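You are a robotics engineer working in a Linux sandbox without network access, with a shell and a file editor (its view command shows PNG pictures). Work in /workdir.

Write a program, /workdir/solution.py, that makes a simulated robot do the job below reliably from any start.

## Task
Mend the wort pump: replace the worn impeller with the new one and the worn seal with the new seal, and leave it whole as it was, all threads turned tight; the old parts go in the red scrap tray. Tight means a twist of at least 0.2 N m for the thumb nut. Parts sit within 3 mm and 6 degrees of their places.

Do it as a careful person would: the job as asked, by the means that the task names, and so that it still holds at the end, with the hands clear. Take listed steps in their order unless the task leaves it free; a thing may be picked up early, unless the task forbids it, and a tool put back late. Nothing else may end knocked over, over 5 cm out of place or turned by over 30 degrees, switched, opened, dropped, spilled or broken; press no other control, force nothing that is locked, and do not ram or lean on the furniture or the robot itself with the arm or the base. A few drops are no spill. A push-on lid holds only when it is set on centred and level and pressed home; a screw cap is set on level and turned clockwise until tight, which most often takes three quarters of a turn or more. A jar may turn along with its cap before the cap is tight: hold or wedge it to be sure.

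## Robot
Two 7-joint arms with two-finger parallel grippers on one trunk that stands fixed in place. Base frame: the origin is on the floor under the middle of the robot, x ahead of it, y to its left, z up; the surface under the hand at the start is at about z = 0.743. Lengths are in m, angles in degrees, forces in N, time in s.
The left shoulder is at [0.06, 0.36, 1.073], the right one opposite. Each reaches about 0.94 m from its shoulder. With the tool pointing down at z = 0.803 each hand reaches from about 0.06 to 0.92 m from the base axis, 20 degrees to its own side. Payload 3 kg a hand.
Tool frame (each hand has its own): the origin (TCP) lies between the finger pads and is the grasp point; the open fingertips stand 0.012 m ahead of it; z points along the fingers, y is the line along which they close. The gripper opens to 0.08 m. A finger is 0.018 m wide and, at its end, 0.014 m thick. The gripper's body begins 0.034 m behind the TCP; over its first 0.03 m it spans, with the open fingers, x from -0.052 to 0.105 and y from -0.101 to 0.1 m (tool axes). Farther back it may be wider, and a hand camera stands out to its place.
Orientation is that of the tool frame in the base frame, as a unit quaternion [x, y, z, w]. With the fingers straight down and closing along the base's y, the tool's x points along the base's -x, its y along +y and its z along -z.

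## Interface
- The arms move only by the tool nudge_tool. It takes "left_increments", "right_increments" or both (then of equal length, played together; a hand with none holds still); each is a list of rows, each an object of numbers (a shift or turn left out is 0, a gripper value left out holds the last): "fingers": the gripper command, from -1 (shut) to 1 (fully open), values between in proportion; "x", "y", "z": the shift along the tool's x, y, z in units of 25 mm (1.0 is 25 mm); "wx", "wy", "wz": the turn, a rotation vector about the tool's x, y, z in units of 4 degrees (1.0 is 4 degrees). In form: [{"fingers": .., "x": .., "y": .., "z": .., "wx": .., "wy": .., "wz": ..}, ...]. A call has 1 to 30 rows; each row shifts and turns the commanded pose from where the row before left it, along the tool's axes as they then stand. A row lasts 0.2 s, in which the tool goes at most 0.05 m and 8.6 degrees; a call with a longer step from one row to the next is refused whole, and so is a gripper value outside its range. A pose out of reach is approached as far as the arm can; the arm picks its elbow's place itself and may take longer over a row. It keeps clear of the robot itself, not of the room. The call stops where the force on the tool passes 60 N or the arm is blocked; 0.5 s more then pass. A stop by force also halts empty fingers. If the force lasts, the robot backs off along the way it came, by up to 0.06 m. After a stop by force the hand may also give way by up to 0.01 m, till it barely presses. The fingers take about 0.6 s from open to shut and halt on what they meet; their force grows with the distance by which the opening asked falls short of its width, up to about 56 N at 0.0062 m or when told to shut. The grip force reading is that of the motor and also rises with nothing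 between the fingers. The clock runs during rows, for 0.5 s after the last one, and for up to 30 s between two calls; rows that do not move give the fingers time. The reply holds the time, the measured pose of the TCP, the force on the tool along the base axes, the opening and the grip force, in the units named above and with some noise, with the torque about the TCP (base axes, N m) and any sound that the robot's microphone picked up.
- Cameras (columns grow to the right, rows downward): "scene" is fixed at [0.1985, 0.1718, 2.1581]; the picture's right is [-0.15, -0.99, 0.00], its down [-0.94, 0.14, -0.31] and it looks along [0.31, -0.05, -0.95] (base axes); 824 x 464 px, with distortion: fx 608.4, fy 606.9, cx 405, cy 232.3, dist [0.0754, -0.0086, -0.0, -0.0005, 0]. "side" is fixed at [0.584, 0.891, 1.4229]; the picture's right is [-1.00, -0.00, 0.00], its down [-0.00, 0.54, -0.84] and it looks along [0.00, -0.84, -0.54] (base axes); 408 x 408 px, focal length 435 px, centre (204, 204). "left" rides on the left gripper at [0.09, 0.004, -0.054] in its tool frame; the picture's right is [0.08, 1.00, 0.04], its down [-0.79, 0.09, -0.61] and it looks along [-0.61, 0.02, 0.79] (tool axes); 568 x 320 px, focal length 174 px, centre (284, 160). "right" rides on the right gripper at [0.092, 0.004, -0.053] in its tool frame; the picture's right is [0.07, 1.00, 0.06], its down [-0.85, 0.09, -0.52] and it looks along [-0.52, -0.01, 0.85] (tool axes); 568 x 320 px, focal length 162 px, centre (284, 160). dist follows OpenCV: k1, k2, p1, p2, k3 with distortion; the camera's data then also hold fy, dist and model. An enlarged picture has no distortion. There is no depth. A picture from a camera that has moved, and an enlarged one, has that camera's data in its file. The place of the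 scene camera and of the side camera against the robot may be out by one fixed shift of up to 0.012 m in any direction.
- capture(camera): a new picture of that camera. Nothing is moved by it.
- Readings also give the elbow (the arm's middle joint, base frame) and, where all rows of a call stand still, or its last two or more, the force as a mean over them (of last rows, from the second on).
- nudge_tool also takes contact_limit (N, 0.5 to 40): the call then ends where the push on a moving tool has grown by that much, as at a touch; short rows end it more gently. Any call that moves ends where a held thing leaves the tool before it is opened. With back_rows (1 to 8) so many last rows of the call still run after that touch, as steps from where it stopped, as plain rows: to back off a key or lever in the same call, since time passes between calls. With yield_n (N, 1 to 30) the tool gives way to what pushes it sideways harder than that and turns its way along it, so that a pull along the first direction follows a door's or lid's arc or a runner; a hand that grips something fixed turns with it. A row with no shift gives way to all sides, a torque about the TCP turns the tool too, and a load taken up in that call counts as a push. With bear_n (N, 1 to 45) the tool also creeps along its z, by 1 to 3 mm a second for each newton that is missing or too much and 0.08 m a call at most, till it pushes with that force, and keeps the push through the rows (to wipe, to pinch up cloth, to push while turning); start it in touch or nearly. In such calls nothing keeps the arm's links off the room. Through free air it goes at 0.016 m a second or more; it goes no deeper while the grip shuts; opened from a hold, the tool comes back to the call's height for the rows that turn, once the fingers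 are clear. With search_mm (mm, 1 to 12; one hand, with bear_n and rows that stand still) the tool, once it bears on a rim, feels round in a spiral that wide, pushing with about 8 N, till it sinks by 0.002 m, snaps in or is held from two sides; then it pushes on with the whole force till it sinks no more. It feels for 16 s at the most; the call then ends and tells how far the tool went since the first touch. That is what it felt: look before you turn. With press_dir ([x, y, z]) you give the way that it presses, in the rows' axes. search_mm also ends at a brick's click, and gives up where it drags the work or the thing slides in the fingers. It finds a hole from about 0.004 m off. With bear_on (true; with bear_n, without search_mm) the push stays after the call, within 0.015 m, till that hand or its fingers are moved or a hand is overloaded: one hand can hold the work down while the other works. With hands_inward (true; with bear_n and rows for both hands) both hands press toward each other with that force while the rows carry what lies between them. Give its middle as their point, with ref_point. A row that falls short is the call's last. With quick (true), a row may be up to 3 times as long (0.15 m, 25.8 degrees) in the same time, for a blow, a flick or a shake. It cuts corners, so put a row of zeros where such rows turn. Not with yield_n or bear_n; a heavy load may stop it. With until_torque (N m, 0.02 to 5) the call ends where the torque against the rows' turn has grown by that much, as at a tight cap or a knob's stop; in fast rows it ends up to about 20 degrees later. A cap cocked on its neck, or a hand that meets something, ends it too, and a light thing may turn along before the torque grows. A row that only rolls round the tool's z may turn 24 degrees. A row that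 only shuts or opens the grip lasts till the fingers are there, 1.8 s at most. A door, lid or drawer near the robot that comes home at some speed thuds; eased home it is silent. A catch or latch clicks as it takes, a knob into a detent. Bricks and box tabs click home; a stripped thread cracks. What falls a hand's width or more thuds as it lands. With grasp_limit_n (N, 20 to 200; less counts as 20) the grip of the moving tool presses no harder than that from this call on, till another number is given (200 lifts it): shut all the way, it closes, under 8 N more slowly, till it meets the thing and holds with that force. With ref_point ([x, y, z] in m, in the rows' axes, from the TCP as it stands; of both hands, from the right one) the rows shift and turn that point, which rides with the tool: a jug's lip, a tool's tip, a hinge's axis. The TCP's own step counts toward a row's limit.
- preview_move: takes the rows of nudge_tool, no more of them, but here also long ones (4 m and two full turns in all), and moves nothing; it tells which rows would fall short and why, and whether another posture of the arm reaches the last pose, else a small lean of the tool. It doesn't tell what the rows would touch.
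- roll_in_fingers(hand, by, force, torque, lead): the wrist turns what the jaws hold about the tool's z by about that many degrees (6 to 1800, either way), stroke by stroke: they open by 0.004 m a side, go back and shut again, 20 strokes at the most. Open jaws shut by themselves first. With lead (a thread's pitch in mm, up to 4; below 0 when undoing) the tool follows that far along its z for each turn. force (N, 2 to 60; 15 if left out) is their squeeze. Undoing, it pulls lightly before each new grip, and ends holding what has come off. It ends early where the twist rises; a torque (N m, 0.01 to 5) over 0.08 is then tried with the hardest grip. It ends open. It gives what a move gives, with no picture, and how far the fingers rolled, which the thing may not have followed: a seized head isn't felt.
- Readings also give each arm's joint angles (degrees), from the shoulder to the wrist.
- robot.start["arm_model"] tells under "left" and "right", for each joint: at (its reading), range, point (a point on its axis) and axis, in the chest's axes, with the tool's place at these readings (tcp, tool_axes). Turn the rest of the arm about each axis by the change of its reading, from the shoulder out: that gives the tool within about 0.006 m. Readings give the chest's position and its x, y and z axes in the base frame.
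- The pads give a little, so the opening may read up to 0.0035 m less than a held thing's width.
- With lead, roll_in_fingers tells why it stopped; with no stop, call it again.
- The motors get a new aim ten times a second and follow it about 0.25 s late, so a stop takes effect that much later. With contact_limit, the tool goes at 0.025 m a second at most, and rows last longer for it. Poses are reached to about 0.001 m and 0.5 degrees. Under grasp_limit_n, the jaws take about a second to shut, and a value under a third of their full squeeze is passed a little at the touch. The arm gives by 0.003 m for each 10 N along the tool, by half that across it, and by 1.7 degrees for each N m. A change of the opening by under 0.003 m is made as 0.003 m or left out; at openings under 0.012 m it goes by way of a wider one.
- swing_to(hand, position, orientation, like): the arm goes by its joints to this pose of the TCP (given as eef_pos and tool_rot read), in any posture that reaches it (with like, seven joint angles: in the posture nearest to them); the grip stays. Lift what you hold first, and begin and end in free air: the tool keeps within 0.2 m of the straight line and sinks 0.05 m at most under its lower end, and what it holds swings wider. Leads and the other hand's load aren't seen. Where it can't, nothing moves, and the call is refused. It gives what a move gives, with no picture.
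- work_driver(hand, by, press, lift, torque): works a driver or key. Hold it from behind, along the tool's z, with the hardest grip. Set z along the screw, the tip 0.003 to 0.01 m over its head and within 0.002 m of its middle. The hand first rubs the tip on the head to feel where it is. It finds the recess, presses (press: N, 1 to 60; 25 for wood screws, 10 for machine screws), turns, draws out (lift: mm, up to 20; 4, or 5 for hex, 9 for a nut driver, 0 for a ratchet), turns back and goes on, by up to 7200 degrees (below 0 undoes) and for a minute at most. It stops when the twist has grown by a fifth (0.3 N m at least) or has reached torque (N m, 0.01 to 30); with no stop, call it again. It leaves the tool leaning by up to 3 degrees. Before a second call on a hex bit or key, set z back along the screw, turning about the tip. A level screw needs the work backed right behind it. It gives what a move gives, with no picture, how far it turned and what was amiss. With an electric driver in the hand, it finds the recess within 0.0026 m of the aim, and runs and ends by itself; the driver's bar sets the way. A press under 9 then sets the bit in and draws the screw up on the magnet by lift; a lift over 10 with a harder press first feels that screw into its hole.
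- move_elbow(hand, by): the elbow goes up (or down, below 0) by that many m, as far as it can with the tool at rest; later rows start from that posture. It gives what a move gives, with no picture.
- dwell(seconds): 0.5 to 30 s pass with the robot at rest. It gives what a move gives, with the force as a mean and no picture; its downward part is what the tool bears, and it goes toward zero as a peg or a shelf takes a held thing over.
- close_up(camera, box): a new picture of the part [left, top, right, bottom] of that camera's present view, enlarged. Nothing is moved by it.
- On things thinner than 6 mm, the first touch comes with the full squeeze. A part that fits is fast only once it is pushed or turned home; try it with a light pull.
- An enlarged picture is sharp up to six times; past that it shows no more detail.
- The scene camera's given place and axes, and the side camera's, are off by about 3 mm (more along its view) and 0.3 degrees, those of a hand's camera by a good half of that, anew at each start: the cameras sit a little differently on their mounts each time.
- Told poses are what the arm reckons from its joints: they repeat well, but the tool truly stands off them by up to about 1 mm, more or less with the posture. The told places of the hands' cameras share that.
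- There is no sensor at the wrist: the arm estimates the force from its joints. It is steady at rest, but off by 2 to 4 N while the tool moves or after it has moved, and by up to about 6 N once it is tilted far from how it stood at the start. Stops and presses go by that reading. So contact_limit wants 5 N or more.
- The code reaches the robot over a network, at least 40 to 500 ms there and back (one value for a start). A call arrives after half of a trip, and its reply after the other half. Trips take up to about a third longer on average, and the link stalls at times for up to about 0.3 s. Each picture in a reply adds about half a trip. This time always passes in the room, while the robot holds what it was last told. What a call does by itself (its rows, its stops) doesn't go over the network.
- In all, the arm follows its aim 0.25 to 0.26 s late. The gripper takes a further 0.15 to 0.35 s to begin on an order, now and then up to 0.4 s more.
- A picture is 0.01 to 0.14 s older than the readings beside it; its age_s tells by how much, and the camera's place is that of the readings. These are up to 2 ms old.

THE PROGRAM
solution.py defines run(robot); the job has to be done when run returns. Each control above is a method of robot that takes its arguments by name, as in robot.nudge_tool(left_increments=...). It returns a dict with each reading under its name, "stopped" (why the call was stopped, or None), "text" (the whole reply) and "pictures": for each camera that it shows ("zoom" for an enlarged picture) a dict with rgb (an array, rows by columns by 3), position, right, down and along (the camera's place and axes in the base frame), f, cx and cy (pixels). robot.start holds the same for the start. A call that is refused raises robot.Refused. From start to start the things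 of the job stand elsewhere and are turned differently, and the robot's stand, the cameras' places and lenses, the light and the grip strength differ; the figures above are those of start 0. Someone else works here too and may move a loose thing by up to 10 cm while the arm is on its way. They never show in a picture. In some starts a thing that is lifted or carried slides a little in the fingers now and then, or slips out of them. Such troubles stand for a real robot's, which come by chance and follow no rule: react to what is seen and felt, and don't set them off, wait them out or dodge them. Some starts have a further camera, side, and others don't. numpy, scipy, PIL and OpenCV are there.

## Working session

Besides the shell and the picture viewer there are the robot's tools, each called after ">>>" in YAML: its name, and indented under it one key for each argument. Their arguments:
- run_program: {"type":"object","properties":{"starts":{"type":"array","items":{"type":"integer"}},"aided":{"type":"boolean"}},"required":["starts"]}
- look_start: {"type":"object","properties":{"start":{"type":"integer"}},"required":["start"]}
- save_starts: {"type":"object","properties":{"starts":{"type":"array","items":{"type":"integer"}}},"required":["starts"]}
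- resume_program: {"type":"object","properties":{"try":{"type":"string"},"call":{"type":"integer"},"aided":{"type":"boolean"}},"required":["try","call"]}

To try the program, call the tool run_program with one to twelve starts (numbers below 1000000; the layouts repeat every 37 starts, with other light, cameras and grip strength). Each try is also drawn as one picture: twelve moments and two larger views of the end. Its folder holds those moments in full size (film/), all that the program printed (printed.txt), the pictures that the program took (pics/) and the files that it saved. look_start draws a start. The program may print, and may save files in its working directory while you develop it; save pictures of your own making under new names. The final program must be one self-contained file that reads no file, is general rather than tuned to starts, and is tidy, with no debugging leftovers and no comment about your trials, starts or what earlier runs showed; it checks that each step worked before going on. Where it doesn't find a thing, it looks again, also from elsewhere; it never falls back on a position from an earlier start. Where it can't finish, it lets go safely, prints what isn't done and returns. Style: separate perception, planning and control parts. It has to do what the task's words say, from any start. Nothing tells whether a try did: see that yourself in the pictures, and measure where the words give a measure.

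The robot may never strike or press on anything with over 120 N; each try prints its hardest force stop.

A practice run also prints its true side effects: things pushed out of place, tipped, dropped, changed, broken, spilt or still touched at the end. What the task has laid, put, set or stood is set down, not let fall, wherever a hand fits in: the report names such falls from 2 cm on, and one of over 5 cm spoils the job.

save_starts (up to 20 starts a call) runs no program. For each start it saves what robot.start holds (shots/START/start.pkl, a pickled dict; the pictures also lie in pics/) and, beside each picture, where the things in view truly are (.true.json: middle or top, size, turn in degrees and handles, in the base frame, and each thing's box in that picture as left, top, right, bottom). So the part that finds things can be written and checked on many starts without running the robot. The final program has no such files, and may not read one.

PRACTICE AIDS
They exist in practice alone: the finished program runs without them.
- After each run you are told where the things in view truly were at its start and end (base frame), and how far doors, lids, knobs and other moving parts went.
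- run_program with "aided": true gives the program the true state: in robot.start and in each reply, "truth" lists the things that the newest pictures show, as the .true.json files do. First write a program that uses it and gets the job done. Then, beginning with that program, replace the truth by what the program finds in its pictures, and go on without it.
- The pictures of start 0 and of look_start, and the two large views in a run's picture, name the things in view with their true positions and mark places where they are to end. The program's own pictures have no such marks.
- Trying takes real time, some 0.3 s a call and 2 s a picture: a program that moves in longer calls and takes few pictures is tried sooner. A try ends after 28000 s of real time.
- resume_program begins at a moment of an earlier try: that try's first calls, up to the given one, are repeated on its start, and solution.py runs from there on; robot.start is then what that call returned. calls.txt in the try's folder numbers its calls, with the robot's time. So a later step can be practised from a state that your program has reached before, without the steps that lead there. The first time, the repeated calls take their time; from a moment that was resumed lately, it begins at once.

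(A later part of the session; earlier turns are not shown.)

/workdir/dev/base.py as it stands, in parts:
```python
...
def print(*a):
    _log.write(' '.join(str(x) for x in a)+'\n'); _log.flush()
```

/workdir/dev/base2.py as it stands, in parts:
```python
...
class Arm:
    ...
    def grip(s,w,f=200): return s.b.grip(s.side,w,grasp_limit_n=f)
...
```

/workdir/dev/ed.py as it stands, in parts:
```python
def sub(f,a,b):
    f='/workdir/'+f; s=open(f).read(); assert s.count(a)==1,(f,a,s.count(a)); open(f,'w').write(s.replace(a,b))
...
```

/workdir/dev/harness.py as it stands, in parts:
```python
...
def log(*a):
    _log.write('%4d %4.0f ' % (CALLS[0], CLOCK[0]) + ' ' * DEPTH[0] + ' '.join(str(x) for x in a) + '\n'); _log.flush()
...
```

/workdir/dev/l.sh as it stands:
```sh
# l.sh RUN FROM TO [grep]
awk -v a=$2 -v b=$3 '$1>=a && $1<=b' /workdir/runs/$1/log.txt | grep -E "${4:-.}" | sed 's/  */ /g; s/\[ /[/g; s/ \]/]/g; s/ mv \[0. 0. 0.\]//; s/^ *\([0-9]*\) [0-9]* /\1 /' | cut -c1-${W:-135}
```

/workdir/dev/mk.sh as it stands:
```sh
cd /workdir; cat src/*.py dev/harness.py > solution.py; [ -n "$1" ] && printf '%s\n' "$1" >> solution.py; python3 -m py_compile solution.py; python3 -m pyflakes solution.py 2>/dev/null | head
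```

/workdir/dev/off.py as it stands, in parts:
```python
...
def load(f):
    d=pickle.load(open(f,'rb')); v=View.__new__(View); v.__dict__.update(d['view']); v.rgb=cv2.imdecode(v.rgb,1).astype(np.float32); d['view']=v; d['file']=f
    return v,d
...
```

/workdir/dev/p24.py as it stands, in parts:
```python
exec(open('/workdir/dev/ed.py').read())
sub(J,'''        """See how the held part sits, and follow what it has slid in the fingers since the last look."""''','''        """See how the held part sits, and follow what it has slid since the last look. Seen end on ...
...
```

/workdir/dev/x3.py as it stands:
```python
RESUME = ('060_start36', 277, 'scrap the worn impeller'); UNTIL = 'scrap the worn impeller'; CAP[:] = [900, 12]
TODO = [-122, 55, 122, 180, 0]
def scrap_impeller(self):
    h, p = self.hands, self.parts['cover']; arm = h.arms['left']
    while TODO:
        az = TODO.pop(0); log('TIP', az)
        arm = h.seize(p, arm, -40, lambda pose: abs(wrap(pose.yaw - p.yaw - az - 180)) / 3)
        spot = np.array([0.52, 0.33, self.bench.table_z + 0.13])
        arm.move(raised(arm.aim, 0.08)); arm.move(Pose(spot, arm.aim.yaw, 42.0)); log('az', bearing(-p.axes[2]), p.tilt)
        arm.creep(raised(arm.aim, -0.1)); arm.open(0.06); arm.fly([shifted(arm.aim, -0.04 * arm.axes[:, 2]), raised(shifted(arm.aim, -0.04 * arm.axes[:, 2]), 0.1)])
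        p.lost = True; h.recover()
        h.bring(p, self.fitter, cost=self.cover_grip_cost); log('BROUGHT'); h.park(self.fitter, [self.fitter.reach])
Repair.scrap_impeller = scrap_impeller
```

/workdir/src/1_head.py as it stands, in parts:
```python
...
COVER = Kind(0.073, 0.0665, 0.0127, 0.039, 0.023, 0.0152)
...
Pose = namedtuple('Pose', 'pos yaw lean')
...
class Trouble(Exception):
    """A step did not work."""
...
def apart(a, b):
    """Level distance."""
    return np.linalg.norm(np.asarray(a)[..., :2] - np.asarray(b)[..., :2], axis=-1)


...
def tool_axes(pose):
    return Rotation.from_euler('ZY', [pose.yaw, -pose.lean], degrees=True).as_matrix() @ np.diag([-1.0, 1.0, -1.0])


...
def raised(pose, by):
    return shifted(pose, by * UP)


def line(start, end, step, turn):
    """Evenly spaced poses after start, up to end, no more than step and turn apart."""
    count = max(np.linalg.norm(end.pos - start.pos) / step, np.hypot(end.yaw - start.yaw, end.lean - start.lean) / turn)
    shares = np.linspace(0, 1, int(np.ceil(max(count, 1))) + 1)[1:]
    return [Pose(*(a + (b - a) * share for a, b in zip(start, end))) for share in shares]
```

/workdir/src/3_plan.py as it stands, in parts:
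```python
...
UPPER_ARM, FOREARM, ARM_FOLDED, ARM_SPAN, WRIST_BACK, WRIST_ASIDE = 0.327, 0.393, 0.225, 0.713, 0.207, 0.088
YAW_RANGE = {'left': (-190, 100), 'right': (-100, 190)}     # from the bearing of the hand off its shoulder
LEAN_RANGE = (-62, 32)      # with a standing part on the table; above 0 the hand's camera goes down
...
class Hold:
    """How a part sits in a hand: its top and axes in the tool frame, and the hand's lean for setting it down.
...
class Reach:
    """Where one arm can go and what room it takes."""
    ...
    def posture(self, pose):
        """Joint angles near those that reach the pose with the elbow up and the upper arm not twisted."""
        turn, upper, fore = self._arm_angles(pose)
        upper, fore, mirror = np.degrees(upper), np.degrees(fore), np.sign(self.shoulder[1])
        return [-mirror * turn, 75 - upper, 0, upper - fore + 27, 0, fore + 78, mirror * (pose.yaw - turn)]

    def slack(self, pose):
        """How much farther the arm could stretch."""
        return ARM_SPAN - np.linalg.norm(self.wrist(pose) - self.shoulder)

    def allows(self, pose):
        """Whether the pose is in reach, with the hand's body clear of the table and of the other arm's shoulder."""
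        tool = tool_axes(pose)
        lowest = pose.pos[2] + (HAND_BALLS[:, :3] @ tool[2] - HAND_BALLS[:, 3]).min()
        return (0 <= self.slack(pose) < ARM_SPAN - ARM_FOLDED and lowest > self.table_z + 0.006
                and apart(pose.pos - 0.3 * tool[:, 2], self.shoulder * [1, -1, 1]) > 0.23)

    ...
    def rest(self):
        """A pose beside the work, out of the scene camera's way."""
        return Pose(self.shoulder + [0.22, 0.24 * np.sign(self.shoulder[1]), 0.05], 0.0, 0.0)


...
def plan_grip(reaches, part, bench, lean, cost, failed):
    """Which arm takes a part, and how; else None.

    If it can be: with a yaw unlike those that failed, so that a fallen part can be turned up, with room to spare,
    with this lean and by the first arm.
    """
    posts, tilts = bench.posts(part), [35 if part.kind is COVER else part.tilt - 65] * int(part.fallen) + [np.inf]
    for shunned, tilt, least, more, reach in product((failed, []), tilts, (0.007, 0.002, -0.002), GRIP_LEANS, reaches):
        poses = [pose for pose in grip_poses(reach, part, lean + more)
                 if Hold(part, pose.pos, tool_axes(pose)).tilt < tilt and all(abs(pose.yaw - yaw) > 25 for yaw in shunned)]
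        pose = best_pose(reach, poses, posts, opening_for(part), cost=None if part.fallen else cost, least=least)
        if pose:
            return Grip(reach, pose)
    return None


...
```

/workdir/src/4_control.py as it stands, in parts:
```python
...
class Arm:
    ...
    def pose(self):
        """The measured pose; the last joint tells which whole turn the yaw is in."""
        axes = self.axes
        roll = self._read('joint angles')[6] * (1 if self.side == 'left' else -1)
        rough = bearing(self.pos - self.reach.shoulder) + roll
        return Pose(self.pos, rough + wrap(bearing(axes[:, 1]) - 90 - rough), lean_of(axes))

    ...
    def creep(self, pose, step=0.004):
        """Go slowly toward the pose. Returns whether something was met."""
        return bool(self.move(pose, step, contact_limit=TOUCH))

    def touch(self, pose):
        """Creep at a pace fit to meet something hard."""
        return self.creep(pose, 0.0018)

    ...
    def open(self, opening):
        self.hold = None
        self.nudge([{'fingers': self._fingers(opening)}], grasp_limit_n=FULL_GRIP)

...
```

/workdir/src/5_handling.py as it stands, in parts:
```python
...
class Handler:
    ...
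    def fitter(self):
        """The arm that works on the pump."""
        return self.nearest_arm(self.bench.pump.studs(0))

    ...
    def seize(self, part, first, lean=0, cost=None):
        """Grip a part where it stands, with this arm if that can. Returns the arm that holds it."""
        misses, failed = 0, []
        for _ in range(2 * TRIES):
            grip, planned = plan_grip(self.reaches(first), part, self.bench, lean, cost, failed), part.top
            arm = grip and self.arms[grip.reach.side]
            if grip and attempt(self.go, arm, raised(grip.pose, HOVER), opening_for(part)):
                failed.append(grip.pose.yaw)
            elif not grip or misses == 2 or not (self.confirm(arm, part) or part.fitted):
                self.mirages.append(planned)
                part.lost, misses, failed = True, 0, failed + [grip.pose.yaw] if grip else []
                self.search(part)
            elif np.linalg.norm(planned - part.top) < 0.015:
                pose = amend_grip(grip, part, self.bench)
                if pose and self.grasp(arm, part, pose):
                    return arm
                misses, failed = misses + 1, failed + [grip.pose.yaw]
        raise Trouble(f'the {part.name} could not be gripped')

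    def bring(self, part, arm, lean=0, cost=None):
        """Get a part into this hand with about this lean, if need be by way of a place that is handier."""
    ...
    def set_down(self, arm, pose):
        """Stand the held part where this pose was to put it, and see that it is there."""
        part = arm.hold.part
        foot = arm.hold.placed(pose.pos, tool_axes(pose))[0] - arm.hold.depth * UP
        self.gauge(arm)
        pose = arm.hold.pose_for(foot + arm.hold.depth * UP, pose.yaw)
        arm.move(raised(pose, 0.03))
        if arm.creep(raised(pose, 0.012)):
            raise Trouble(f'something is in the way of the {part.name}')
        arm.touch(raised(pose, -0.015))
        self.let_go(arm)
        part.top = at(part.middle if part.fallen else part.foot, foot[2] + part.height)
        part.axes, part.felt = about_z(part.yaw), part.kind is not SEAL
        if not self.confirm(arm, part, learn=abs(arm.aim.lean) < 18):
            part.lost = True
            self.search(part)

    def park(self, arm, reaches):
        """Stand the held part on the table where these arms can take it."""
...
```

View /workdir/runs/071_start36/film.png

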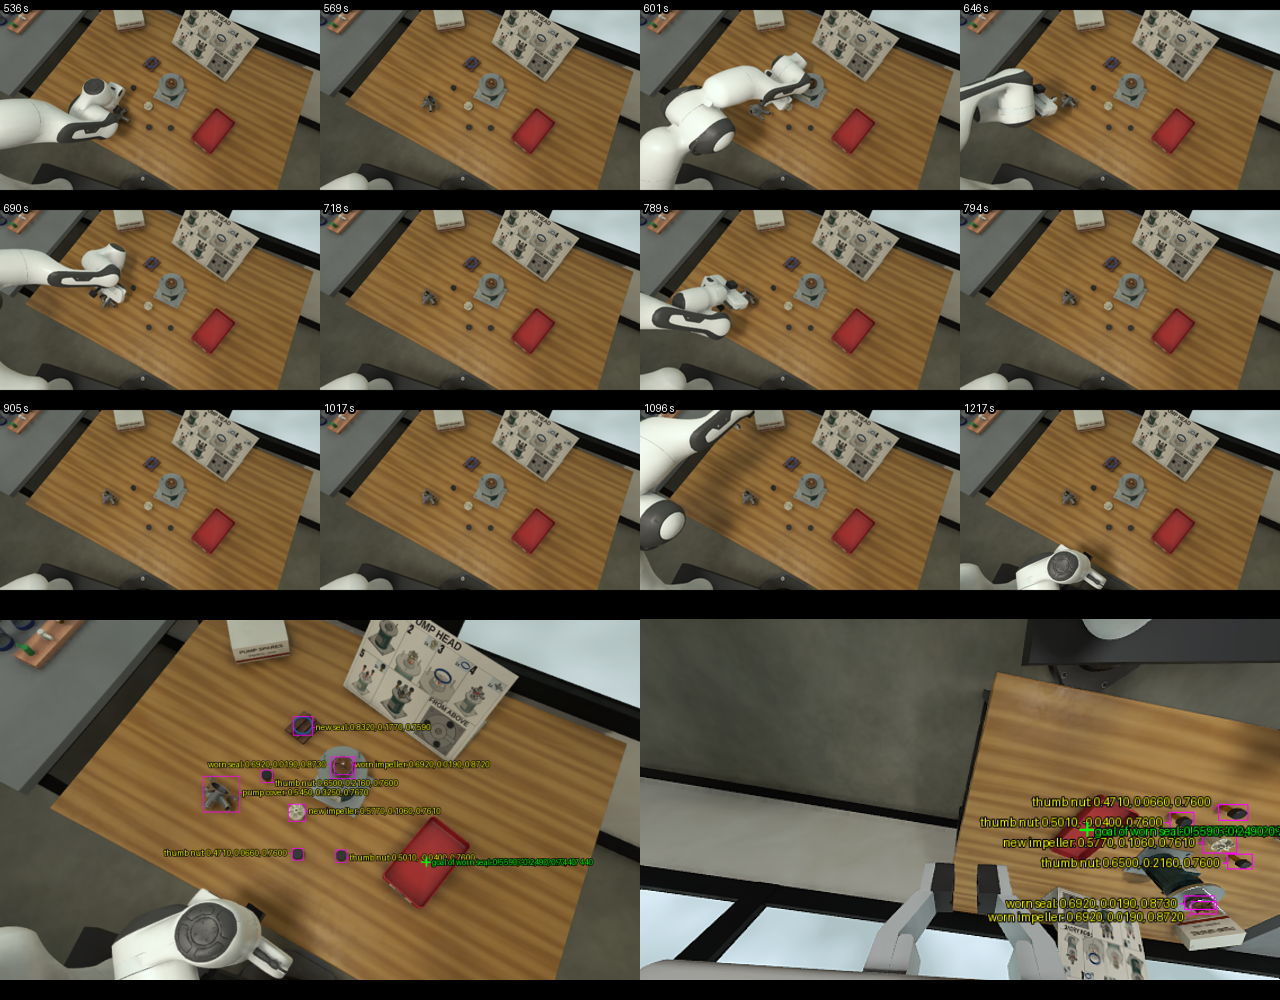

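```bash
cd /workdir && python3 - <<'E'
import pickle
s=pickle.load(open('shots/36/start.pkl','rb'))
m=s['arm_model']['left']
for k,v in m.items(): print(k,v)
E
awk '$1>=303 && $1<=311 || $1>=340 && $1<=343 || $1>=376 && $1<=378' runs/071_start36/raw.txt | cut -c1-200; sed -n 341,343p runs/071_start36/calls.txt | cut -c1-400; cat dev/ed.py
```

```text
at [16.14, -6.36, 5.55, 114.97, 0.64, 71.38, 21.42]
range [[-164.0, 164.0], [-99.0, 99.0], [-164.0, 164.0], [6.0, 174.0], [-164.0, 164.0], [-33.0, 179.0], [-209.0, 119.0]]
point [[0.06, 0.36, 0.0], [0.06, 0.36, 0.0], [0.0264, 0.3697, 0.3141], [0.1026, 0.3394, 0.3231], [0.4654, 0.1958, 0.2786], [0.4654, 0.1958, 0.2786], [0.5473, 0.1637, 0.1715]]
axis [[0.0, 0.0, -1.0], [0.278, 0.9606, 0.0], [0.1064, -0.0308, -0.9939], [0.369, 0.9294, 0.0107], [-0.8819, 0.3465, 0.3196], [0.3657, 0.9308, 0.0], [0.0004, -0.0002, 1.0]]
slides [False, False, False, False, False, False, False]
tcp [0.5473, 0.1637, 0.0715]
tool_axes [[-1.0, 0.0004, 0.0004], [0.0004, 1.0, 0.0002], [-0.0004, 0.0002, -1.0]]
303 l n=1 dz=0.0 wz=0 f=-1.0 [200] p=[0.5274, 0.3177, 0.822] F=[-0.5, -0.3, 0.7] T=0.28 w=0.0183 q=[ -75   58   73 -115] 
305 l n=2 dz=-21.8 wz=0 f= [] p=[0.5266, 0.3177, 0.8507] F=[1.3, 1.1, -3.8] T=-0.03 w=0.0183 q=[ -77   52   78 -112] 
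306 l n=13 dz=4.7 wz=-14 f= [] p=[0.5468, 0.2081, 0.8519] F=[-2.1, 2.4, -2.6] T=0.02 w=0.0181 q=[18 38  2 -6] 
308 l n=6 dz=40.6 wz=-0 f= [] p=[0.5389, 0.2136, 0.7995] F=[-1.2, 2.6, 3.0] T=0.25 w=0.0181 q=[20 56  1 -7] 
309 l n=5 dz=8.5 wz=0 f= [7] p=[0.5404, 0.2145, 0.7856] F=[-1.9, 3.6, -0.2] T=0.5 w=0.0181 q=[20 57  1 -7]  the arm was blocked (hand on something outside); the command
310 l n=15 dz=-28.2 wz=-0 f= [] p=[0.5413, 0.2137, 0.8457] F=[-1.6, 1.1, -2.9] T=-0.05 w=0.0181 q=[20 50  1 -7] 
311 l n=15 dz=-28.3 wz=-0 f= [] p=[0.5415, 0.2136, 0.8809] F=[-2.7, 2.7, 0.2] T=0.27 w=0.0 q=[20 47  1 -8]  the held thing left the tool; the commanded pose is now the 
341 l n=2 dz=11.4 wz=0 f=0.012 [] p=[0.5276, 0.3236, 0.899] F=[0.0, -0.1, -1.2] T=0.01 w=0.0408 q=[-57  19  58 -25] 
342 l n=2 dz=12.7 wz=-0 f=0.012 [] p=[0.528, 0.3247, 0.9002] F=[1.1, -0.5, -2.1] T=0.13 w=0.0408 q=[-58  19  58 -24] 
343 l n=2 dz=13.6 wz=0 f=0.012 [] p=[0.5281, 0.3245, 0.9001] F=[0.4, -0.5, -1.7] T=0.25 w=0.0408 q=[-55  18  56 -22] 
376 l n=3 dz=19.3 wz=1 f= [] p=[0.5467, 0.3306, 0.8572] F=[0.2, -1.4, -0.3] T=0.38 w=0.0409 q=[-47  28  40 -25] 
377 l n=9 dz=26.0 wz=0 f= [7] p=[0.5467, 0.3312, 0.8485] F=[-1.3, -0.8, -1.2] T=0.3 w=0.0409 q=[-56  35  51 -42] 
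378 l n=1 dz=0.0 wz=0 f=0.012 [200] p=[0.5466, 0.331, 0.8484] F=[-1.4, -0.8, -1.5] T=0.3 w=0.0409 q=[-56  35  51 -42] 
341 663.1 s nudge_tool
342 664.3 s nudge_tool
343 665.5 s nudge_tool
def sub(f,a,b):
    f='/workdir/'+f; s=open(f).read(); assert s.count(a)==1,(f,a,s.count(a)); open(f,'w').write(s.replace(a,b))
def between(f,a,b,new):
    f='/workdir/'+f; s=open(f).read(); assert s.count(a)==1,(f,a,s.count(a)); i=s.index(a); j=s.index(b,i+1) if b else len(s); open(f,'w').write(s[:i]+new+s[j:])
H,V,P,L,C,J,K='src/1_head.py','src/2a_view.py','src/2b_parts.py','src/3_plan.py','src/4_control.py','src/5_handling.py','src/6_job.py'
```

```bash
cd /workdir && cat > dev/p25.py <<'E'
exec(open('/workdir/dev/ed.py').read())
sub(L,"""        upper, fore, mirror = np.degrees(upper), np.degrees(fore), np.sign(self.shoulder[1])
        return [-mirror * turn, 75 - upper, 0, upper - fore + 27, 0, fore + 78, mirror * (pose.yaw - turn)]
""","""        upper, fore, mirror = np.degrees(upper), np.degrees(fore), np.sign(self.shoulder[1])
        outward = pose.lean * np.cos(np.radians(pose.yaw - turn))
        return [-mirror * turn, 75 - upper, 0, upper - fore + 27, 0, fore + 78 - outward, mirror * (pose.yaw - turn)]
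""")
sub(L,"""        return (0 <= self.slack(pose) < ARM_SPAN - ARM_FOLDED and lowest > self.table_z + 0.006
                and apart(""","""        return (0 <= self.slack(pose) < ARM_SPAN - ARM_FOLDED and self.posture(pose)[5] > WRIST_BENT_BACK
                and lowest > self.table_z + 0.006 and apart(""")
sub(L,"YAW_RANGE = {","WRIST_BENT_BACK = -28       # as far as the sixth joint is used\nYAW_RANGE = {")
sub(L,"""                 if Hold(part, pose.pos, tool_axes(pose)).tilt < tilt and all(abs(pose.yaw - yaw) > 25 for yaw in shunned)]""",
"""                 if Hold(part, pose.pos, tool_axes(pose)).tilt < tilt and all(turn_between(pose, bad) > 25 for bad in shunned)]""")
sub(L,"If it can be: with a yaw unlike those that failed,","If it can be: unlike the grips that failed,")
sub(H,'''def line(start, end, step, turn):
    """Evenly spaced poses after start, up to end, no more than step and turn apart."""
    count = max(np.linalg.norm(end.pos - start.pos) / step, np.hypot(end.yaw - start.yaw, end.lean - start.lean) / turn)
''','''def turn_between(a, b):
    return np.hypot(a.yaw - b.yaw, a.lean - b.lean)


def line(start, end, step, turn):
    """Evenly spaced poses after start, up to end, no more than step and turn apart."""
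    count = max(np.linalg.norm(end.pos - start.pos) / step, turn_between(start, end) / turn)
''')
sub(J,"failed.append(grip.pose.yaw)","failed.append(grip.pose)")
sub(J,"failed + [grip.pose.yaw] if grip","failed + [grip.pose] if grip")
sub(J,"misses + 1, failed + [grip.pose.yaw]","misses + 1, failed + [grip.pose]")
sub(J,'''        if arm.creep(raised(pose, 0.012)):
            raise Trouble(f'something is in the way of the {part.name}')
        arm.touch(raised(pose, -0.015))
''','''        if not arm.creep(raised(pose, 0.012)):
            arm.touch(raised(pose, -0.015))
        elif part.kind is not COVER or arm.hold.tilt < 15:
            raise Trouble(f'something is in the way of the {part.name}')
''')
sub(J,'''        """Stand the held part where this pose was to put it, and see that it is there."""''','''        """Stand the held part where this pose was to put it, and see that it is there.

        A cover that is held aslant by a lug sags, and so meets the table early.
        """''')
E
python3 dev/p25.py && cat src/*.py > /tmp/s.py && cd /tmp && python3 - <<'E'
from s import *
r=Reach('left',np.array([0.06,0.36,1.073]))
for p in [Pose(np.array([0.5274,0.3177,0.822]),-45,42),Pose(np.array([0.5467, 0.3312, 0.8485]),-24,42),Pose(np.array([0.5276, 0.3236, 0.899]),-17,42),Pose(np.array([0.35,0.36,0.76]),0,0),Pose(np.array([0.30,0.36,0.76]),0,0),r.rest(),Pose(np.array([0.34,0.36,0.97]),0,0),Pose(np.array([0.65, 0.2, 0.82]),-17,42)]:
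    print(np.round(r.posture(p)), r.allows(p))
E
```

```text
[ -2.  21.   0. 156.   0. -25. -47.] True
[  1.  21.   0. 156.   0. -36. -23.] False
[  3.  10.   0. 163.   0. -33. -14.] False
[ -0.  14.   0. 172.   0.  -6.   0.] True
[ -0.  21.   0. 172.   0. -13.   0.] False
[-47. -43.   0. 150.   0.  73. -47.] True
[ -0. -42.   0. 172.   0.  50.   0.] False
[ 15.  36.   0. 133.   0. -31.  -2.] False
```

```bash
cd /workdir && python3 - <<'E'
s=open('dev/x3.py').read()
s=s.replace("        az = TODO.pop(0)","        if p.fallen: h.bring(p, self.fitter, cost=self.cover_grip_cost); log('BROUGHT'); h.park(self.fitter, [self.fitter.reach])\n        az = TODO.pop(0)").replace("CAP[:] = [900, 12]","CAP[:] = [900, 15]").replace("[0.52, 0.33,","[0.56, 0.35,")
open('dev/x3.py','w').write(s)
E
sh dev/mk.sh "$(cat dev/x3.py)"
```

```text
(no output)
```

>>> resume_program:
  try: "060_start36"
  call: 277
  aided: true

```text
start 36: the program ran to its end; ended at 1332 s after 293 calls; force stops 0; side effects: none; picture: runs/072_start36/film.png
truly, at the start (base frame, m): new impeller middle [0.577, 0.106, 0.761], turned -85.0 degrees; new seal middle [0.832, 0.177, 0.759], turned -22.0 degrees; pump cover middle [0.691, 0.013, 0.908], turned -100.0 degrees; thumb nut middle [0.733, -0.01, 0.904], turned -100.0 degrees; thumb nut middle [0.7, 0.068, 0.905], turned 25.0 degrees; thumb nut middle [0.643, 0.006, 0.904], turned -100.0 degrees; worn seal middle [0.692, 0.019, 0.873], turned -100.0 degrees; scrap tray top [0.559, -0.249, 0.744], turned -114.0 degrees
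truly, at the end (base frame, m): new impeller middle [0.577, 0.106, 0.761], turned -85.0 degrees; new seal middle [0.832, 0.177, 0.759], turned -22.0 degrees; pump cover middle [0.571, 0.348, 0.805], turned -3.0 degrees; thumb nut middle [0.65, 0.216, 0.76], turned -52.0 degrees; thumb nut middle [0.501, -0.04, 0.76], turned -169.0 degrees; thumb nut middle [0.471, 0.066, 0.76], turned -69.0 degrees; worn impeller middle [0.692, 0.019, 0.872], turned -100.0 degrees; worn seal middle [0.692, 0.019, 0.873], turned -100.0 degrees; scrap tray top [0.559, -0.249, 0.744], turned -114.0 degrees; seal rest middle [0.835, 0.176, 0.748], turned -113.0 degrees; red scrap tray middle [0.559, -0.249, 0.754], turned -114.0 degrees
Setback: cap reached.
Setback: cap reached.
Setback: cap reached.
Not done: scrap the worn impeller.
```

```bash
cd /workdir && sh dev/l.sh 072_start36 277 900 | grep -v "SLID\|gauge" | head -100
```

```text
277 ===== scrap the worn impeller
277 TIP -122
279 accept True cover [0.485 0.245 0.773] tilt 0/0 ERR [0.2 -1. 0.6] dy 0.1 mv [-0.2 0.5 0.] confirm 0.94
283 grasp True l y-40 l-40 w22.5 cover [0.486 0.245 0.773] tilt 0/0 ERR [0.5 -1.5 0.6] dy 0.3 
285 az -119.86808930039186 81.93204616630598
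288 !MOVED pump cover [0.566 0.332 0.77] -> [0.558 0.333 0.767] -142.0 -146.0 118
295 accept True cover [0.56 0.336 0.766] tilt 117/118 ERR [2. 2.6 -1.] dy 0.8 mv [-9.4 -4.4 -35.9] search 0.83
298 accept True cover [0.563 0.336 0.766] tilt 118/118 ERR [4.8 3. -0.7] dy 0.1 mv [3.2 0.6 0.] confirm 0.73
302 grasp True l y-44 l42 w18.3 cover [0.563 0.336 0.766] tilt 118/118 ERR [4.7 2.9 -0.7] dy 0.1 
304 !MOVED pump cover [0.558 0.333 0.767] -> [0.558 0.333 0.797] -146.0 -146.0 118
305 !MOVED pump cover [0.558 0.333 0.797] -> [0.503 0.23 0.825] -146.0 -104.0 56
307 !MOVED pump cover [0.502 0.23 0.825] -> [0.507 0.227 0.822] -104.0 -104.0 57
308 !MOVED pump cover [0.507 0.227 0.822] -> [0.507 0.228 0.805] -104.0 -104.0 57
309 !MOVED pump cover [0.507 0.228 0.805] -> [0.502 0.225 0.791] -104.0 -96.0 44
311 !MOVED pump cover [0.502 0.225 0.791] -> [0.5091 0.2243 0.772] -96.0 -91.0 0
313 accept True cover [0.51 0.224 0.773] tilt 0/0 ERR [0.8 -0.5 0.6] dy 0.4 mv [0.6 -7.7 0.] confirm 0.90
315 accept True cover [0.51 0.224 0.773] tilt 0/0 ERR [0.6 -0.4 0.6] dy 0.3 mv [-0.2 0.1 0.] confirm 0.91
319 grasp True l y-91 l0 w22.6 cover [0.511 0.224 0.773] tilt 0/0 ERR [0.5 -1.4 0.6] dy 0.3 
319 BROUGHT
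329 accept True cover [0.486 0.245 0.773] tilt 0/0 ERR [-0.1 -1. 0.6] dy 0.1 mv [0.1 0.7 0.] confirm 0.92
329 TIP 55
331 accept True cover [0.486 0.244 0.773] tilt 0/0 ERR [-0.4 -2.2 0.6] dy 0.2 mv [-0.2 -0.5 0.] confirm 0.92
335 grasp True l y-151 l-40 w22.6 cover [0.486 0.244 0.773] tilt 0/0 ERR [-0.1 -0.9 0.6] dy 0.3 
337 az 120.21668339791746 81.78166865539355
351 accept True cover [0.548 0.335 0.766] tilt 118/118 ERR [-4.9 3.8 -0.7] dy 0.3 mv [0.5 -6.2 -34.9] search 0.73
354 accept True cover [0.551 0.335 0.767] tilt 118/118 ERR [-2.2 4.1 -0.4] dy 1.2 mv [2.8 -0.1 0.] confirm 0.64
359 grasp True l y-148 l42 w18.1 cover [0.551 0.335 0.767] tilt 118/118 ERR [-2. 4.9 -0.4] dy 1.2 
361 !MOVED pump cover [0.553 0.33 0.767] -> [0.554 0.333 0.797] -47.0 -48.0 116
362 !MOVED pump cover [0.554 0.333 0.797] -> [0.462 0.233 0.817] -48.0 -65.0 65
365 !MOVED pump cover [0.462 0.233 0.816] -> [0.468 0.234 0.797] -65.0 -70.0 54
367 !MOVED pump cover [0.472 0.233 0.793] -> [0.473 0.229 0.784] -76.0 -84.0 21
369 !MOVED pump cover [0.473 0.229 0.784] -> [0.4771 0.2362 0.772] -84.0 -82.0 0
371 accept True cover [0.477 0.235 0.773] tilt 0/0 ERR [-0.2 -1.3 0.6] dy -0.6 mv [20.9 8.6 0.] confirm 0.99
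374 accept True cover [0.478 0.236 0.773] tilt 0/0 ERR [0.6 -0.5 0.6] dy -0.5 mv [0.8 0.7 0.] confirm 0.92
378 grasp True l y-83 l0 w22.6 cover [0.479 0.236 0.773] tilt 0/0 ERR [0.4 -0.4 0.6] dy 0.5 
378 BROUGHT
388 accept True cover [0.487 0.245 0.773] tilt 0/0 ERR [0.5 -0.5 0.6] dy 0.3 mv [0.9 -0.3 0.] confirm 0.93
388 TIP 122
390 accept True cover [0.486 0.244 0.773] tilt 0/0 ERR [-0. -0.9 0.6] dy 0.2 mv [0.3 -0.7 0.] confirm 0.91
394 grasp True l y-143 l-40 w22.6 cover [0.486 0.245 0.773] tilt 0/0 ERR [0. -0.7 0.6] dy 0.5 
396 az 120.17485947458543 81.47726182105922
406 accept True cover [0.547 0.336 0.768] tilt 106/106 ERR [-4.5 2.4 -3.] dy -0.8 mv [-0.7 -1.6 -27.5] search 0.77
409 accept True cover [0.548 0.336 0.768] tilt 107/106 ERR [-3.7 2.1 -2.7] dy -0.3 mv [0.5 -0.1 0.] confirm 0.70
414 grasp True l y-141 l32 w18.3 cover [0.544 0.341 0.768] tilt 107/107 ERR [-7.7 8.1 -2.7] dy -0.3 
416 !MOVED pump cover [0.552 0.333 0.771] -> [0.552 0.333 0.798] -40.0 -40.0 107
417 !MOVED pump cover [0.552 0.333 0.798] -> [0.477 0.224 0.832] -40.0 -74.0 47
420 !MOVED pump cover [0.477 0.224 0.833] -> [0.476 0.224 0.803] -74.0 -74.0 46
421 !MOVED pump cover [0.476 0.224 0.803] -> [0.477 0.224 0.79] -74.0 -75.0 43
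422 !MOVED pump cover [0.477 0.224 0.79] -> [0.476 0.225 0.784] -75.0 -80.0 20
424 !MOVED pump cover [0.476 0.226 0.784] -> [0.4789 0.2342 0.772] -80.0 -80.0 0
426 accept True cover [0.479 0.232 0.773] tilt 0/0 ERR [-0.3 -1.8 0.6] dy -0.4 mv [19.5 7.1 0.] confirm 0.95
429 accept True cover [0.479 0.233 0.773] tilt 0/0 ERR [-0.1 -1. 0.6] dy -0.3 mv [0.2 0.8 0.] confirm 0.92
433 grasp True l y-80 l0 w22.6 cover [0.479 0.233 0.773] tilt 0/0 ERR [0. -1. 0.6] dy -0.3 
433 BROUGHT
443 accept True cover [0.486 0.245 0.773] tilt 0/0 ERR [0.2 -0.4 0.6] dy -0.3 mv [0.6 -0.1 0.] confirm 0.90
443 TIP 180
445 accept True cover [0.486 0.245 0.773] tilt 0/0 ERR [0.1 -0.7 0.6] dy -0.2 mv [0.5 -0.4 0.] confirm 0.79
449 grasp True l y-80 l-40 w22.6 cover [0.486 0.245 0.773] tilt 0/0 ERR [-0.2 -0.3 0.6] dy -0.3 
451 az -179.88106690073812 81.50353481415685
454 !MOVED pump cover [0.563 0.331 0.775] -> [0.555 0.309 0.767] 105.0 138.0 118
461 accept True cover [0.557 0.305 0.766] tilt 118/118 ERR [2.3 -4. -0.6] dy -0.7 mv [14.2 -35. -56.5] search 0.81
464 accept True cover [0.559 0.306 0.767] tilt 118/118 ERR [3.9 -3.1 -0.3] dy -0.9 mv [1.4 0.8 0.] confirm 0.70
468 grasp True l y-120 l42 w18.1 cover [0.559 0.306 0.767] tilt 118/118 ERR [4.7 -3. -0.3] dy -0.9 
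470 !MOVED pump cover [0.554 0.309 0.767] -> [0.555 0.309 0.798] 138.0 138.0 118
471 !MOVED pump cover [0.555 0.309 0.798] -> [0.47 0.226 0.819] 138.0 162.0 61
474 !MOVED pump cover [0.466 0.224 0.819] -> [0.466 0.224 0.802] 162.0 162.0 61
475 !MOVED pump cover [0.466 0.224 0.802] -> [0.466 0.224 0.794] 162.0 162.0 61
477 !MOVED pump cover [0.466 0.224 0.794] -> [0.4513 0.1902 0.773] 162.0 173.0 0
479 accept False cover [0.47 0.22 0.773] tilt 0/0 ERR [18. 29.1 0.6] dy -11.2 confirm 0.00
484 accept True cover [0.45 0.191 0.773] tilt 0/0 ERR [-1.9 -0.7 0.6] dy 0.3 mv [-20. -29.9 0.] search 0.99
487 accept True cover [0.451 0.191 0.773] tilt 0/0 ERR [-0.8 -0.3 0.6] dy 0.0 mv [1.1 0.4 0.] confirm 0.87
491 grasp True l y-187 l0 w22.6 cover [0.451 0.191 0.773] tilt 0/0 ERR [-0.8 -0. 0.6] dy 0.0 
491 BROUGHT
501 accept True cover [0.485 0.245 0.773] tilt 0/0 ERR [-0.4 -0.6 0.6] dy -0.1 mv [0.6 -0. 0.] confirm 0.87
501 TIP 0
503 accept True cover [0.485 0.245 0.773] tilt 0/0 ERR [-0.4 -0.3 0.6] dy -0.0 mv [0.5 0.3 0.] confirm 0.94
507 grasp True l y-7 l-40 w22.6 cover [0.484 0.245 0.773] tilt 0/0 ERR [-0.9 -0.3 0.6] dy 0.0 
509 az 0.29107298525950703 81.61295429269188
523 accept False cover [0.578 0.348 0.813] tilt 82/90 ERR [6.7 0.3 8.4] dy 175.9 search 0.00
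535 accept False cover [0.578 0.348 0.813] tilt 82/90 ERR [6.7 0.3 8.4] dy 175.9 search 0.00
558 accept False cover [0.578 0.348 0.813] tilt 82/90 ERR [6.7 0.3 8.4] dy 175.9 search 0.00
570 TROUBLE cap reached
570 TROUBLE cap reached
570 TROUBLE cap reached
570 TROUBLE cap reached
570 TROUBLE cap reached
570 TROUBLE cap reached
```

```bash
cd /workdir && cp -r src dev/src_072 && sh dev/mk.sh && ls runs | tail -3
```

```text
070_start36
071_start36
072_start36
```

>>> run_program:
  starts: [31,33,35,36,41,54,61,64]
  aided: true

```text
start 31: the program ran to its end; ended at 1659 s after 872 calls; force stops 0; side effects: none; picture: runs/073_start31/film.png
truly, at the start (base frame, m): new impeller middle [0.924, 0.325, 0.753], turned -160.0 degrees; new seal middle [0.626, 0.314, 0.749], turned 28.0 degrees; pump cover middle [0.665, 0.146, 0.903], turned -79.0 degrees; thumb nut middle [0.713, 0.139, 0.899], turned 116.0 degrees; thumb nut middle [0.654, 0.202, 0.9], turned 43.0 degrees; thumb nut middle [0.622, 0.122, 0.9], turned 127.0 degrees; scrap tray top [0.649, -0.157, 0.735], turned -107.0 degrees; seal rest middle [0.63, 0.314, 0.739], turned -79.0 degrees
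truly, at the end (base frame, m): new impeller middle [0.664, 0.152, 0.866], turned 167.0 degrees; new seal middle [0.664, 0.152, 0.867], turned 8.0 degrees; pump cover middle [0.664, 0.147, 0.903], turned -79.0 degrees; thumb nut middle [0.713, 0.139, 0.899], turned 104.0 degrees; thumb nut middle [0.654, 0.202, 0.899], turned 105.0 degrees; thumb nut middle [0.622, 0.122, 0.899], turned -140.0 degrees; worn impeller middle [0.608, -0.145, 0.756], turned -34.0 degrees; worn seal middle [0.693, -0.161, 0.737], turned -100.0 degrees; scrap tray top [0.649, -0.157, 0.735], turned -107.0 degrees
Setback: the new impeller slipped out of the fingers.
The pump is mended.

start 33: the program ran to its end; ended at 1573 s after 870 calls; force stops 0; side effects: none; picture: runs/073_start33/film.png
truly, at the start (base frame, m): new impeller middle [0.589, 0.115, 0.758], turned -103.0 degrees; new seal middle [0.617, 0.283, 0.754], turned -157.0 degrees; pump cover middle [0.692, 0.076, 0.912], turned -78.0 degrees; thumb nut middle [0.742, 0.069, 0.908], turned -78.0 degrees; thumb nut middle [0.68, 0.133, 0.909], turned -166.0 degrees; thumb nut middle [0.648, 0.05, 0.909], turned -74.0 degrees; worn impeller middle [0.69, 0.081, 0.875], turned -78.0 degrees; scrap tray top [0.712, -0.213, 0.741], turned -29.0 degrees; seal rest middle [0.619, 0.285, 0.744], turned -60.0 degrees
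truly, at the end (base frame, m): new impeller middle [0.69, 0.081, 0.875], turned -80.0 degrees; new seal middle [0.691, 0.081, 0.876], turned -169.0 degrees; pump cover middle [0.692, 0.075, 0.912], turned -78.0 degrees; thumb nut middle [0.742, 0.069, 0.908], turned -176.0 degrees; thumb nut middle [0.68, 0.133, 0.908], turned -138.0 degrees; thumb nut middle [0.648, 0.05, 0.908], turned -166.0 degrees; worn impeller middle [0.694, -0.25, 0.763], turned -78.0 degrees; worn seal middle [0.727, -0.168, 0.743], turned -130.0 degrees; scrap tray top [0.712, -0.213, 0.741], turned -29.0 degrees
The pump is mended.

start 35: the program ran to its end; ended at 1741 s after 1061 calls; force stops 0; side effects: none; picture: runs/073_start35/film.png
truly, at the start (base frame, m): new impeller middle [0.639, 0.376, 0.755], turned -79.0 degrees; new seal middle [0.616, 0.493, 0.752], turned -143.0 degrees; pump cover middle [0.693, 0.252, 0.916], turned -77.0 degrees; thumb nut middle [0.745, 0.246, 0.913], turned -111.0 degrees; thumb nut middle [0.68, 0.311, 0.911], turned -77.0 degrees; thumb nut middle [0.648, 0.224, 0.911], turned 78.0 degrees; scrap tray top [0.73, -0.018, 0.736], turned -76.0 degrees
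truly, at the end (base frame, m): new impeller middle [0.691, 0.258, 0.877], turned 97.0 degrees; new seal middle [0.692, 0.258, 0.877], turned -157.0 degrees; pump cover middle [0.693, 0.252, 0.916], turned -77.0 degrees; thumb nut middle [0.745, 0.246, 0.911], turned 11.0 degrees; thumb nut middle [0.68, 0.311, 0.911], turned -100.0 degrees; thumb nut middle [0.648, 0.224, 0.911], turned 47.0 degrees; worn impeller middle [0.687, -0.028, 0.759], turned -62.0 degrees; worn seal middle [0.779, -0.018, 0.739], turned -98.0 degrees; scrap tray top [0.731, -0.018, 0.736], turned -76.0 degrees
Setback: the nut 2 slipped out of the fingers.
Setback: the new impeller slipped out of the fingers.
Setback: the new impeller could not be got into the left hand.
Setback: the cover slipped out of the fingers.
The pump is mended.

start 36: the program ran to its end; ended at 1797 s after 947 calls; force stops 0; side effects: none; picture: runs/073_start36/film.png
truly, at the start (base frame, m): new impeller middle [0.577, 0.106, 0.761], turned -85.0 degrees; new seal middle [0.832, 0.177, 0.759], turned -22.0 degrees; pump cover middle [0.691, 0.013, 0.908], turned -100.0 degrees; thumb nut middle [0.733, -0.01, 0.904], turned -100.0 degrees; thumb nut middle [0.7, 0.068, 0.905], turned 25.0 degrees; thumb nut middle [0.643, 0.006, 0.904], turned -100.0 degrees; worn seal middle [0.692, 0.019, 0.873], turned -100.0 degrees; scrap tray top [0.559, -0.249, 0.744], turned -114.0 degrees
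truly, at the end (base frame, m): new impeller middle [0.692, 0.019, 0.872], turned -46.0 degrees; new seal middle [0.692, 0.019, 0.873], turned 6.0 degrees; pump cover middle [0.69, 0.013, 0.908], turned -100.0 degrees; thumb nut middle [0.733, -0.01, 0.904], turned -112.0 degrees; thumb nut middle [0.7, 0.068, 0.904], turned 146.0 degrees; thumb nut middle [0.643, 0.006, 0.904], turned -111.0 degrees; worn impeller middle [0.517, -0.231, 0.765], turned -114.0 degrees; worn seal middle [0.598, -0.275, 0.746], turned -72.0 degrees; scrap tray top [0.559, -0.249, 0.744], turned -114.0 degrees
Setback: something is in the way of the worn seal.
The pump is mended.

start 41: the program ran to its end; ended at 702 s after 360 calls; force stops 0; side effects: none; picture: runs/073_start41/film.png
truly, at the start (base frame, m): new impeller middle [0.696, 0.104, 0.753], turned -17.0 degrees; new seal middle [0.833, 0.164, 0.749], turned 18.0 degrees; pump cover middle [0.767, -0.008, 0.9], turned -100.0 degrees; thumb nut middle [0.809, -0.031, 0.896], turned -100.0 degrees; thumb nut middle [0.777, 0.047, 0.895], turned -100.0 degrees; thumb nut middle [0.72, -0.016, 0.896], turned -100.0 degrees; worn impeller middle [0.768, -0.003, 0.864], turned -100.0 degrees; scrap tray top [0.638, -0.239, 0.736], turned -108.0 degrees
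truly, at the end (base frame, m): new impeller middle [0.696, 0.104, 0.753], turned -17.0 degrees; new seal middle [0.833, 0.164, 0.749], turned 18.0 degrees; pump cover middle [0.603, -0.449, 0.764], turned -99.0 degrees; thumb nut middle [0.575, 0.05, 0.752], turned -21.0 degrees; thumb nut middle [0.576, -0.055, 0.752], turned 79.0 degrees; thumb nut middle [0.485, -0.011, 0.752], turned 95.0 degrees; worn impeller middle [0.768, -0.003, 0.864], turned -100.0 degrees; worn seal middle [0.768, -0.003, 0.865], turned -99.0 degrees; scrap tray top [0.638, -0.239, 0.736], turned -108.0 degrees
Setback: something is in the way of the cover.
Setback: something is in the way of the cover.
Setback: something is in the way of the cover.
Setback: something is in the way of the cover.
Setback: something is in the way of the cover.
Setback: something is in the way of the cover.
Not done: take the cover off, scrap the worn impeller, scrap the worn seal, fit the new impeller, fit the new seal, put the cover on, put nut 1 on, put nut 2 on, put nut 3 on, tighten the nuts, draw the hands back.

start 54: the program ran to its end; ended at 1961 s after 992 calls; force stops 0; side effects: none; picture: runs/073_start54/film.png
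truly, at the start (base frame, m): new impeller middle [0.792, 0.317, 0.756], turned -72.0 degrees; new seal middle [0.853, 0.185, 0.754], turned 152.0 degrees; pump cover middle [0.738, 0.032, 0.913], turned -104.0 degrees; thumb nut middle [0.78, 0.005, 0.908], turned -104.0 degrees; thumb nut middle [0.752, 0.09, 0.91], turned -128.0 degrees; thumb nut middle [0.687, 0.028, 0.909], turned -77.0 degrees; scrap tray top [0.655, -0.344, 0.738], turned -91.0 degrees
truly, at the end (base frame, m): new impeller middle [0.739, 0.038, 0.875], turned -106.0 degrees; new seal middle [0.739, 0.038, 0.876], turned -175.0 degrees; pump cover middle [0.738, 0.032, 0.913], turned -104.0 degrees; thumb nut middle [0.78, 0.005, 0.908], turned 33.0 degrees; thumb nut middle [0.752, 0.09, 0.908], turned -179.0 degrees; thumb nut middle [0.687, 0.028, 0.908], turned 137.0 degrees; worn impeller middle [0.615, -0.342, 0.76], turned 168.0 degrees; worn seal middle [0.698, -0.33, 0.74], turned 179.0 degrees; scrap tray top [0.655, -0.344, 0.738], turned -91.0 degrees
Setback: the nut 3 slipped out of the fingers.
Setback: the cover slipped out of the fingers.
The pump is mended.

start 61: the program ran to its end; ended at 1789 s after 921 calls; force stops 0; side effects: none; picture: runs/073_start61/film.png
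truly, at the start (base frame, m): new impeller middle [0.662, 0.222, 0.77], turned 10.0 degrees; new seal middle [0.849, 0.28, 0.769], turned 179.0 degrees; pump cover middle [0.76, 0.063, 0.909], turned -77.0 degrees; thumb nut middle [0.805, 0.058, 0.905], turned -77.0 degrees; thumb nut middle [0.748, 0.115, 0.905], turned -77.0 degrees; thumb nut middle [0.721, 0.039, 0.907], turned 130.0 degrees; scrap tray top [0.719, -0.18, 0.754], turned -60.0 degrees; red scrap tray middle [0.719, -0.18, 0.765], turned -60.0 degrees
truly, at the end (base frame, m): new impeller middle [0.759, 0.068, 0.875], turned -16.0 degrees; new seal middle [0.759, 0.068, 0.876], turned 121.0 degrees; pump cover middle [0.76, 0.062, 0.909], turned -77.0 degrees; thumb nut middle [0.805, 0.058, 0.905], turned 117.0 degrees; thumb nut middle [0.748, 0.115, 0.905], turned 170.0 degrees; thumb nut middle [0.721, 0.039, 0.905], turned 133.0 degrees; worn impeller middle [0.752, -0.169, 0.772], turned -14.0 degrees; worn seal middle [0.69, -0.208, 0.756], turned -172.0 degrees; scrap tray top [0.719, -0.18, 0.754], turned -60.0 degrees
Setback: the worn impeller slipped out of the fingers.
The pump is mended.

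start 64: the program ran to its end; ended at 2027 s after 940 calls; force stops 0; side effects: none; picture: runs/073_start64/film.png
truly, at the start (base frame, m): new impeller middle [0.858, -0.042, 0.759], turned 128.0 degrees; new seal middle [0.666, 0.319, 0.757], turned 26.0 degrees; pump cover middle [0.684, 0.067, 0.912], turned -79.0 degrees; thumb nut middle [0.733, 0.06, 0.908], turned 144.0 degrees; thumb nut middle [0.673, 0.124, 0.909], turned 48.0 degrees; thumb nut middle [0.64, 0.042, 0.909], turned -81.0 degrees; scrap tray top [0.782, -0.257, 0.741], turned -28.0 degrees
truly, at the end (base frame, m): new impeller middle [0.683, 0.073, 0.875], turned 165.0 degrees; new seal middle [0.683, 0.072, 0.876], turned 11.0 degrees; pump cover middle [0.683, 0.066, 0.912], turned -79.0 degrees; thumb nut middle [0.733, 0.06, 0.907], turned -82.0 degrees; thumb nut middle [0.673, 0.124, 0.907], turned -109.0 degrees; thumb nut middle [0.64, 0.042, 0.907], turned -146.0 degrees; worn impeller middle [0.803, -0.216, 0.763], turned -154.0 degrees; worn seal middle [0.765, -0.304, 0.743], turned -154.0 degrees; scrap tray top [0.782, -0.257, 0.741], turned -28.0 degrees
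The pump is mended.
```

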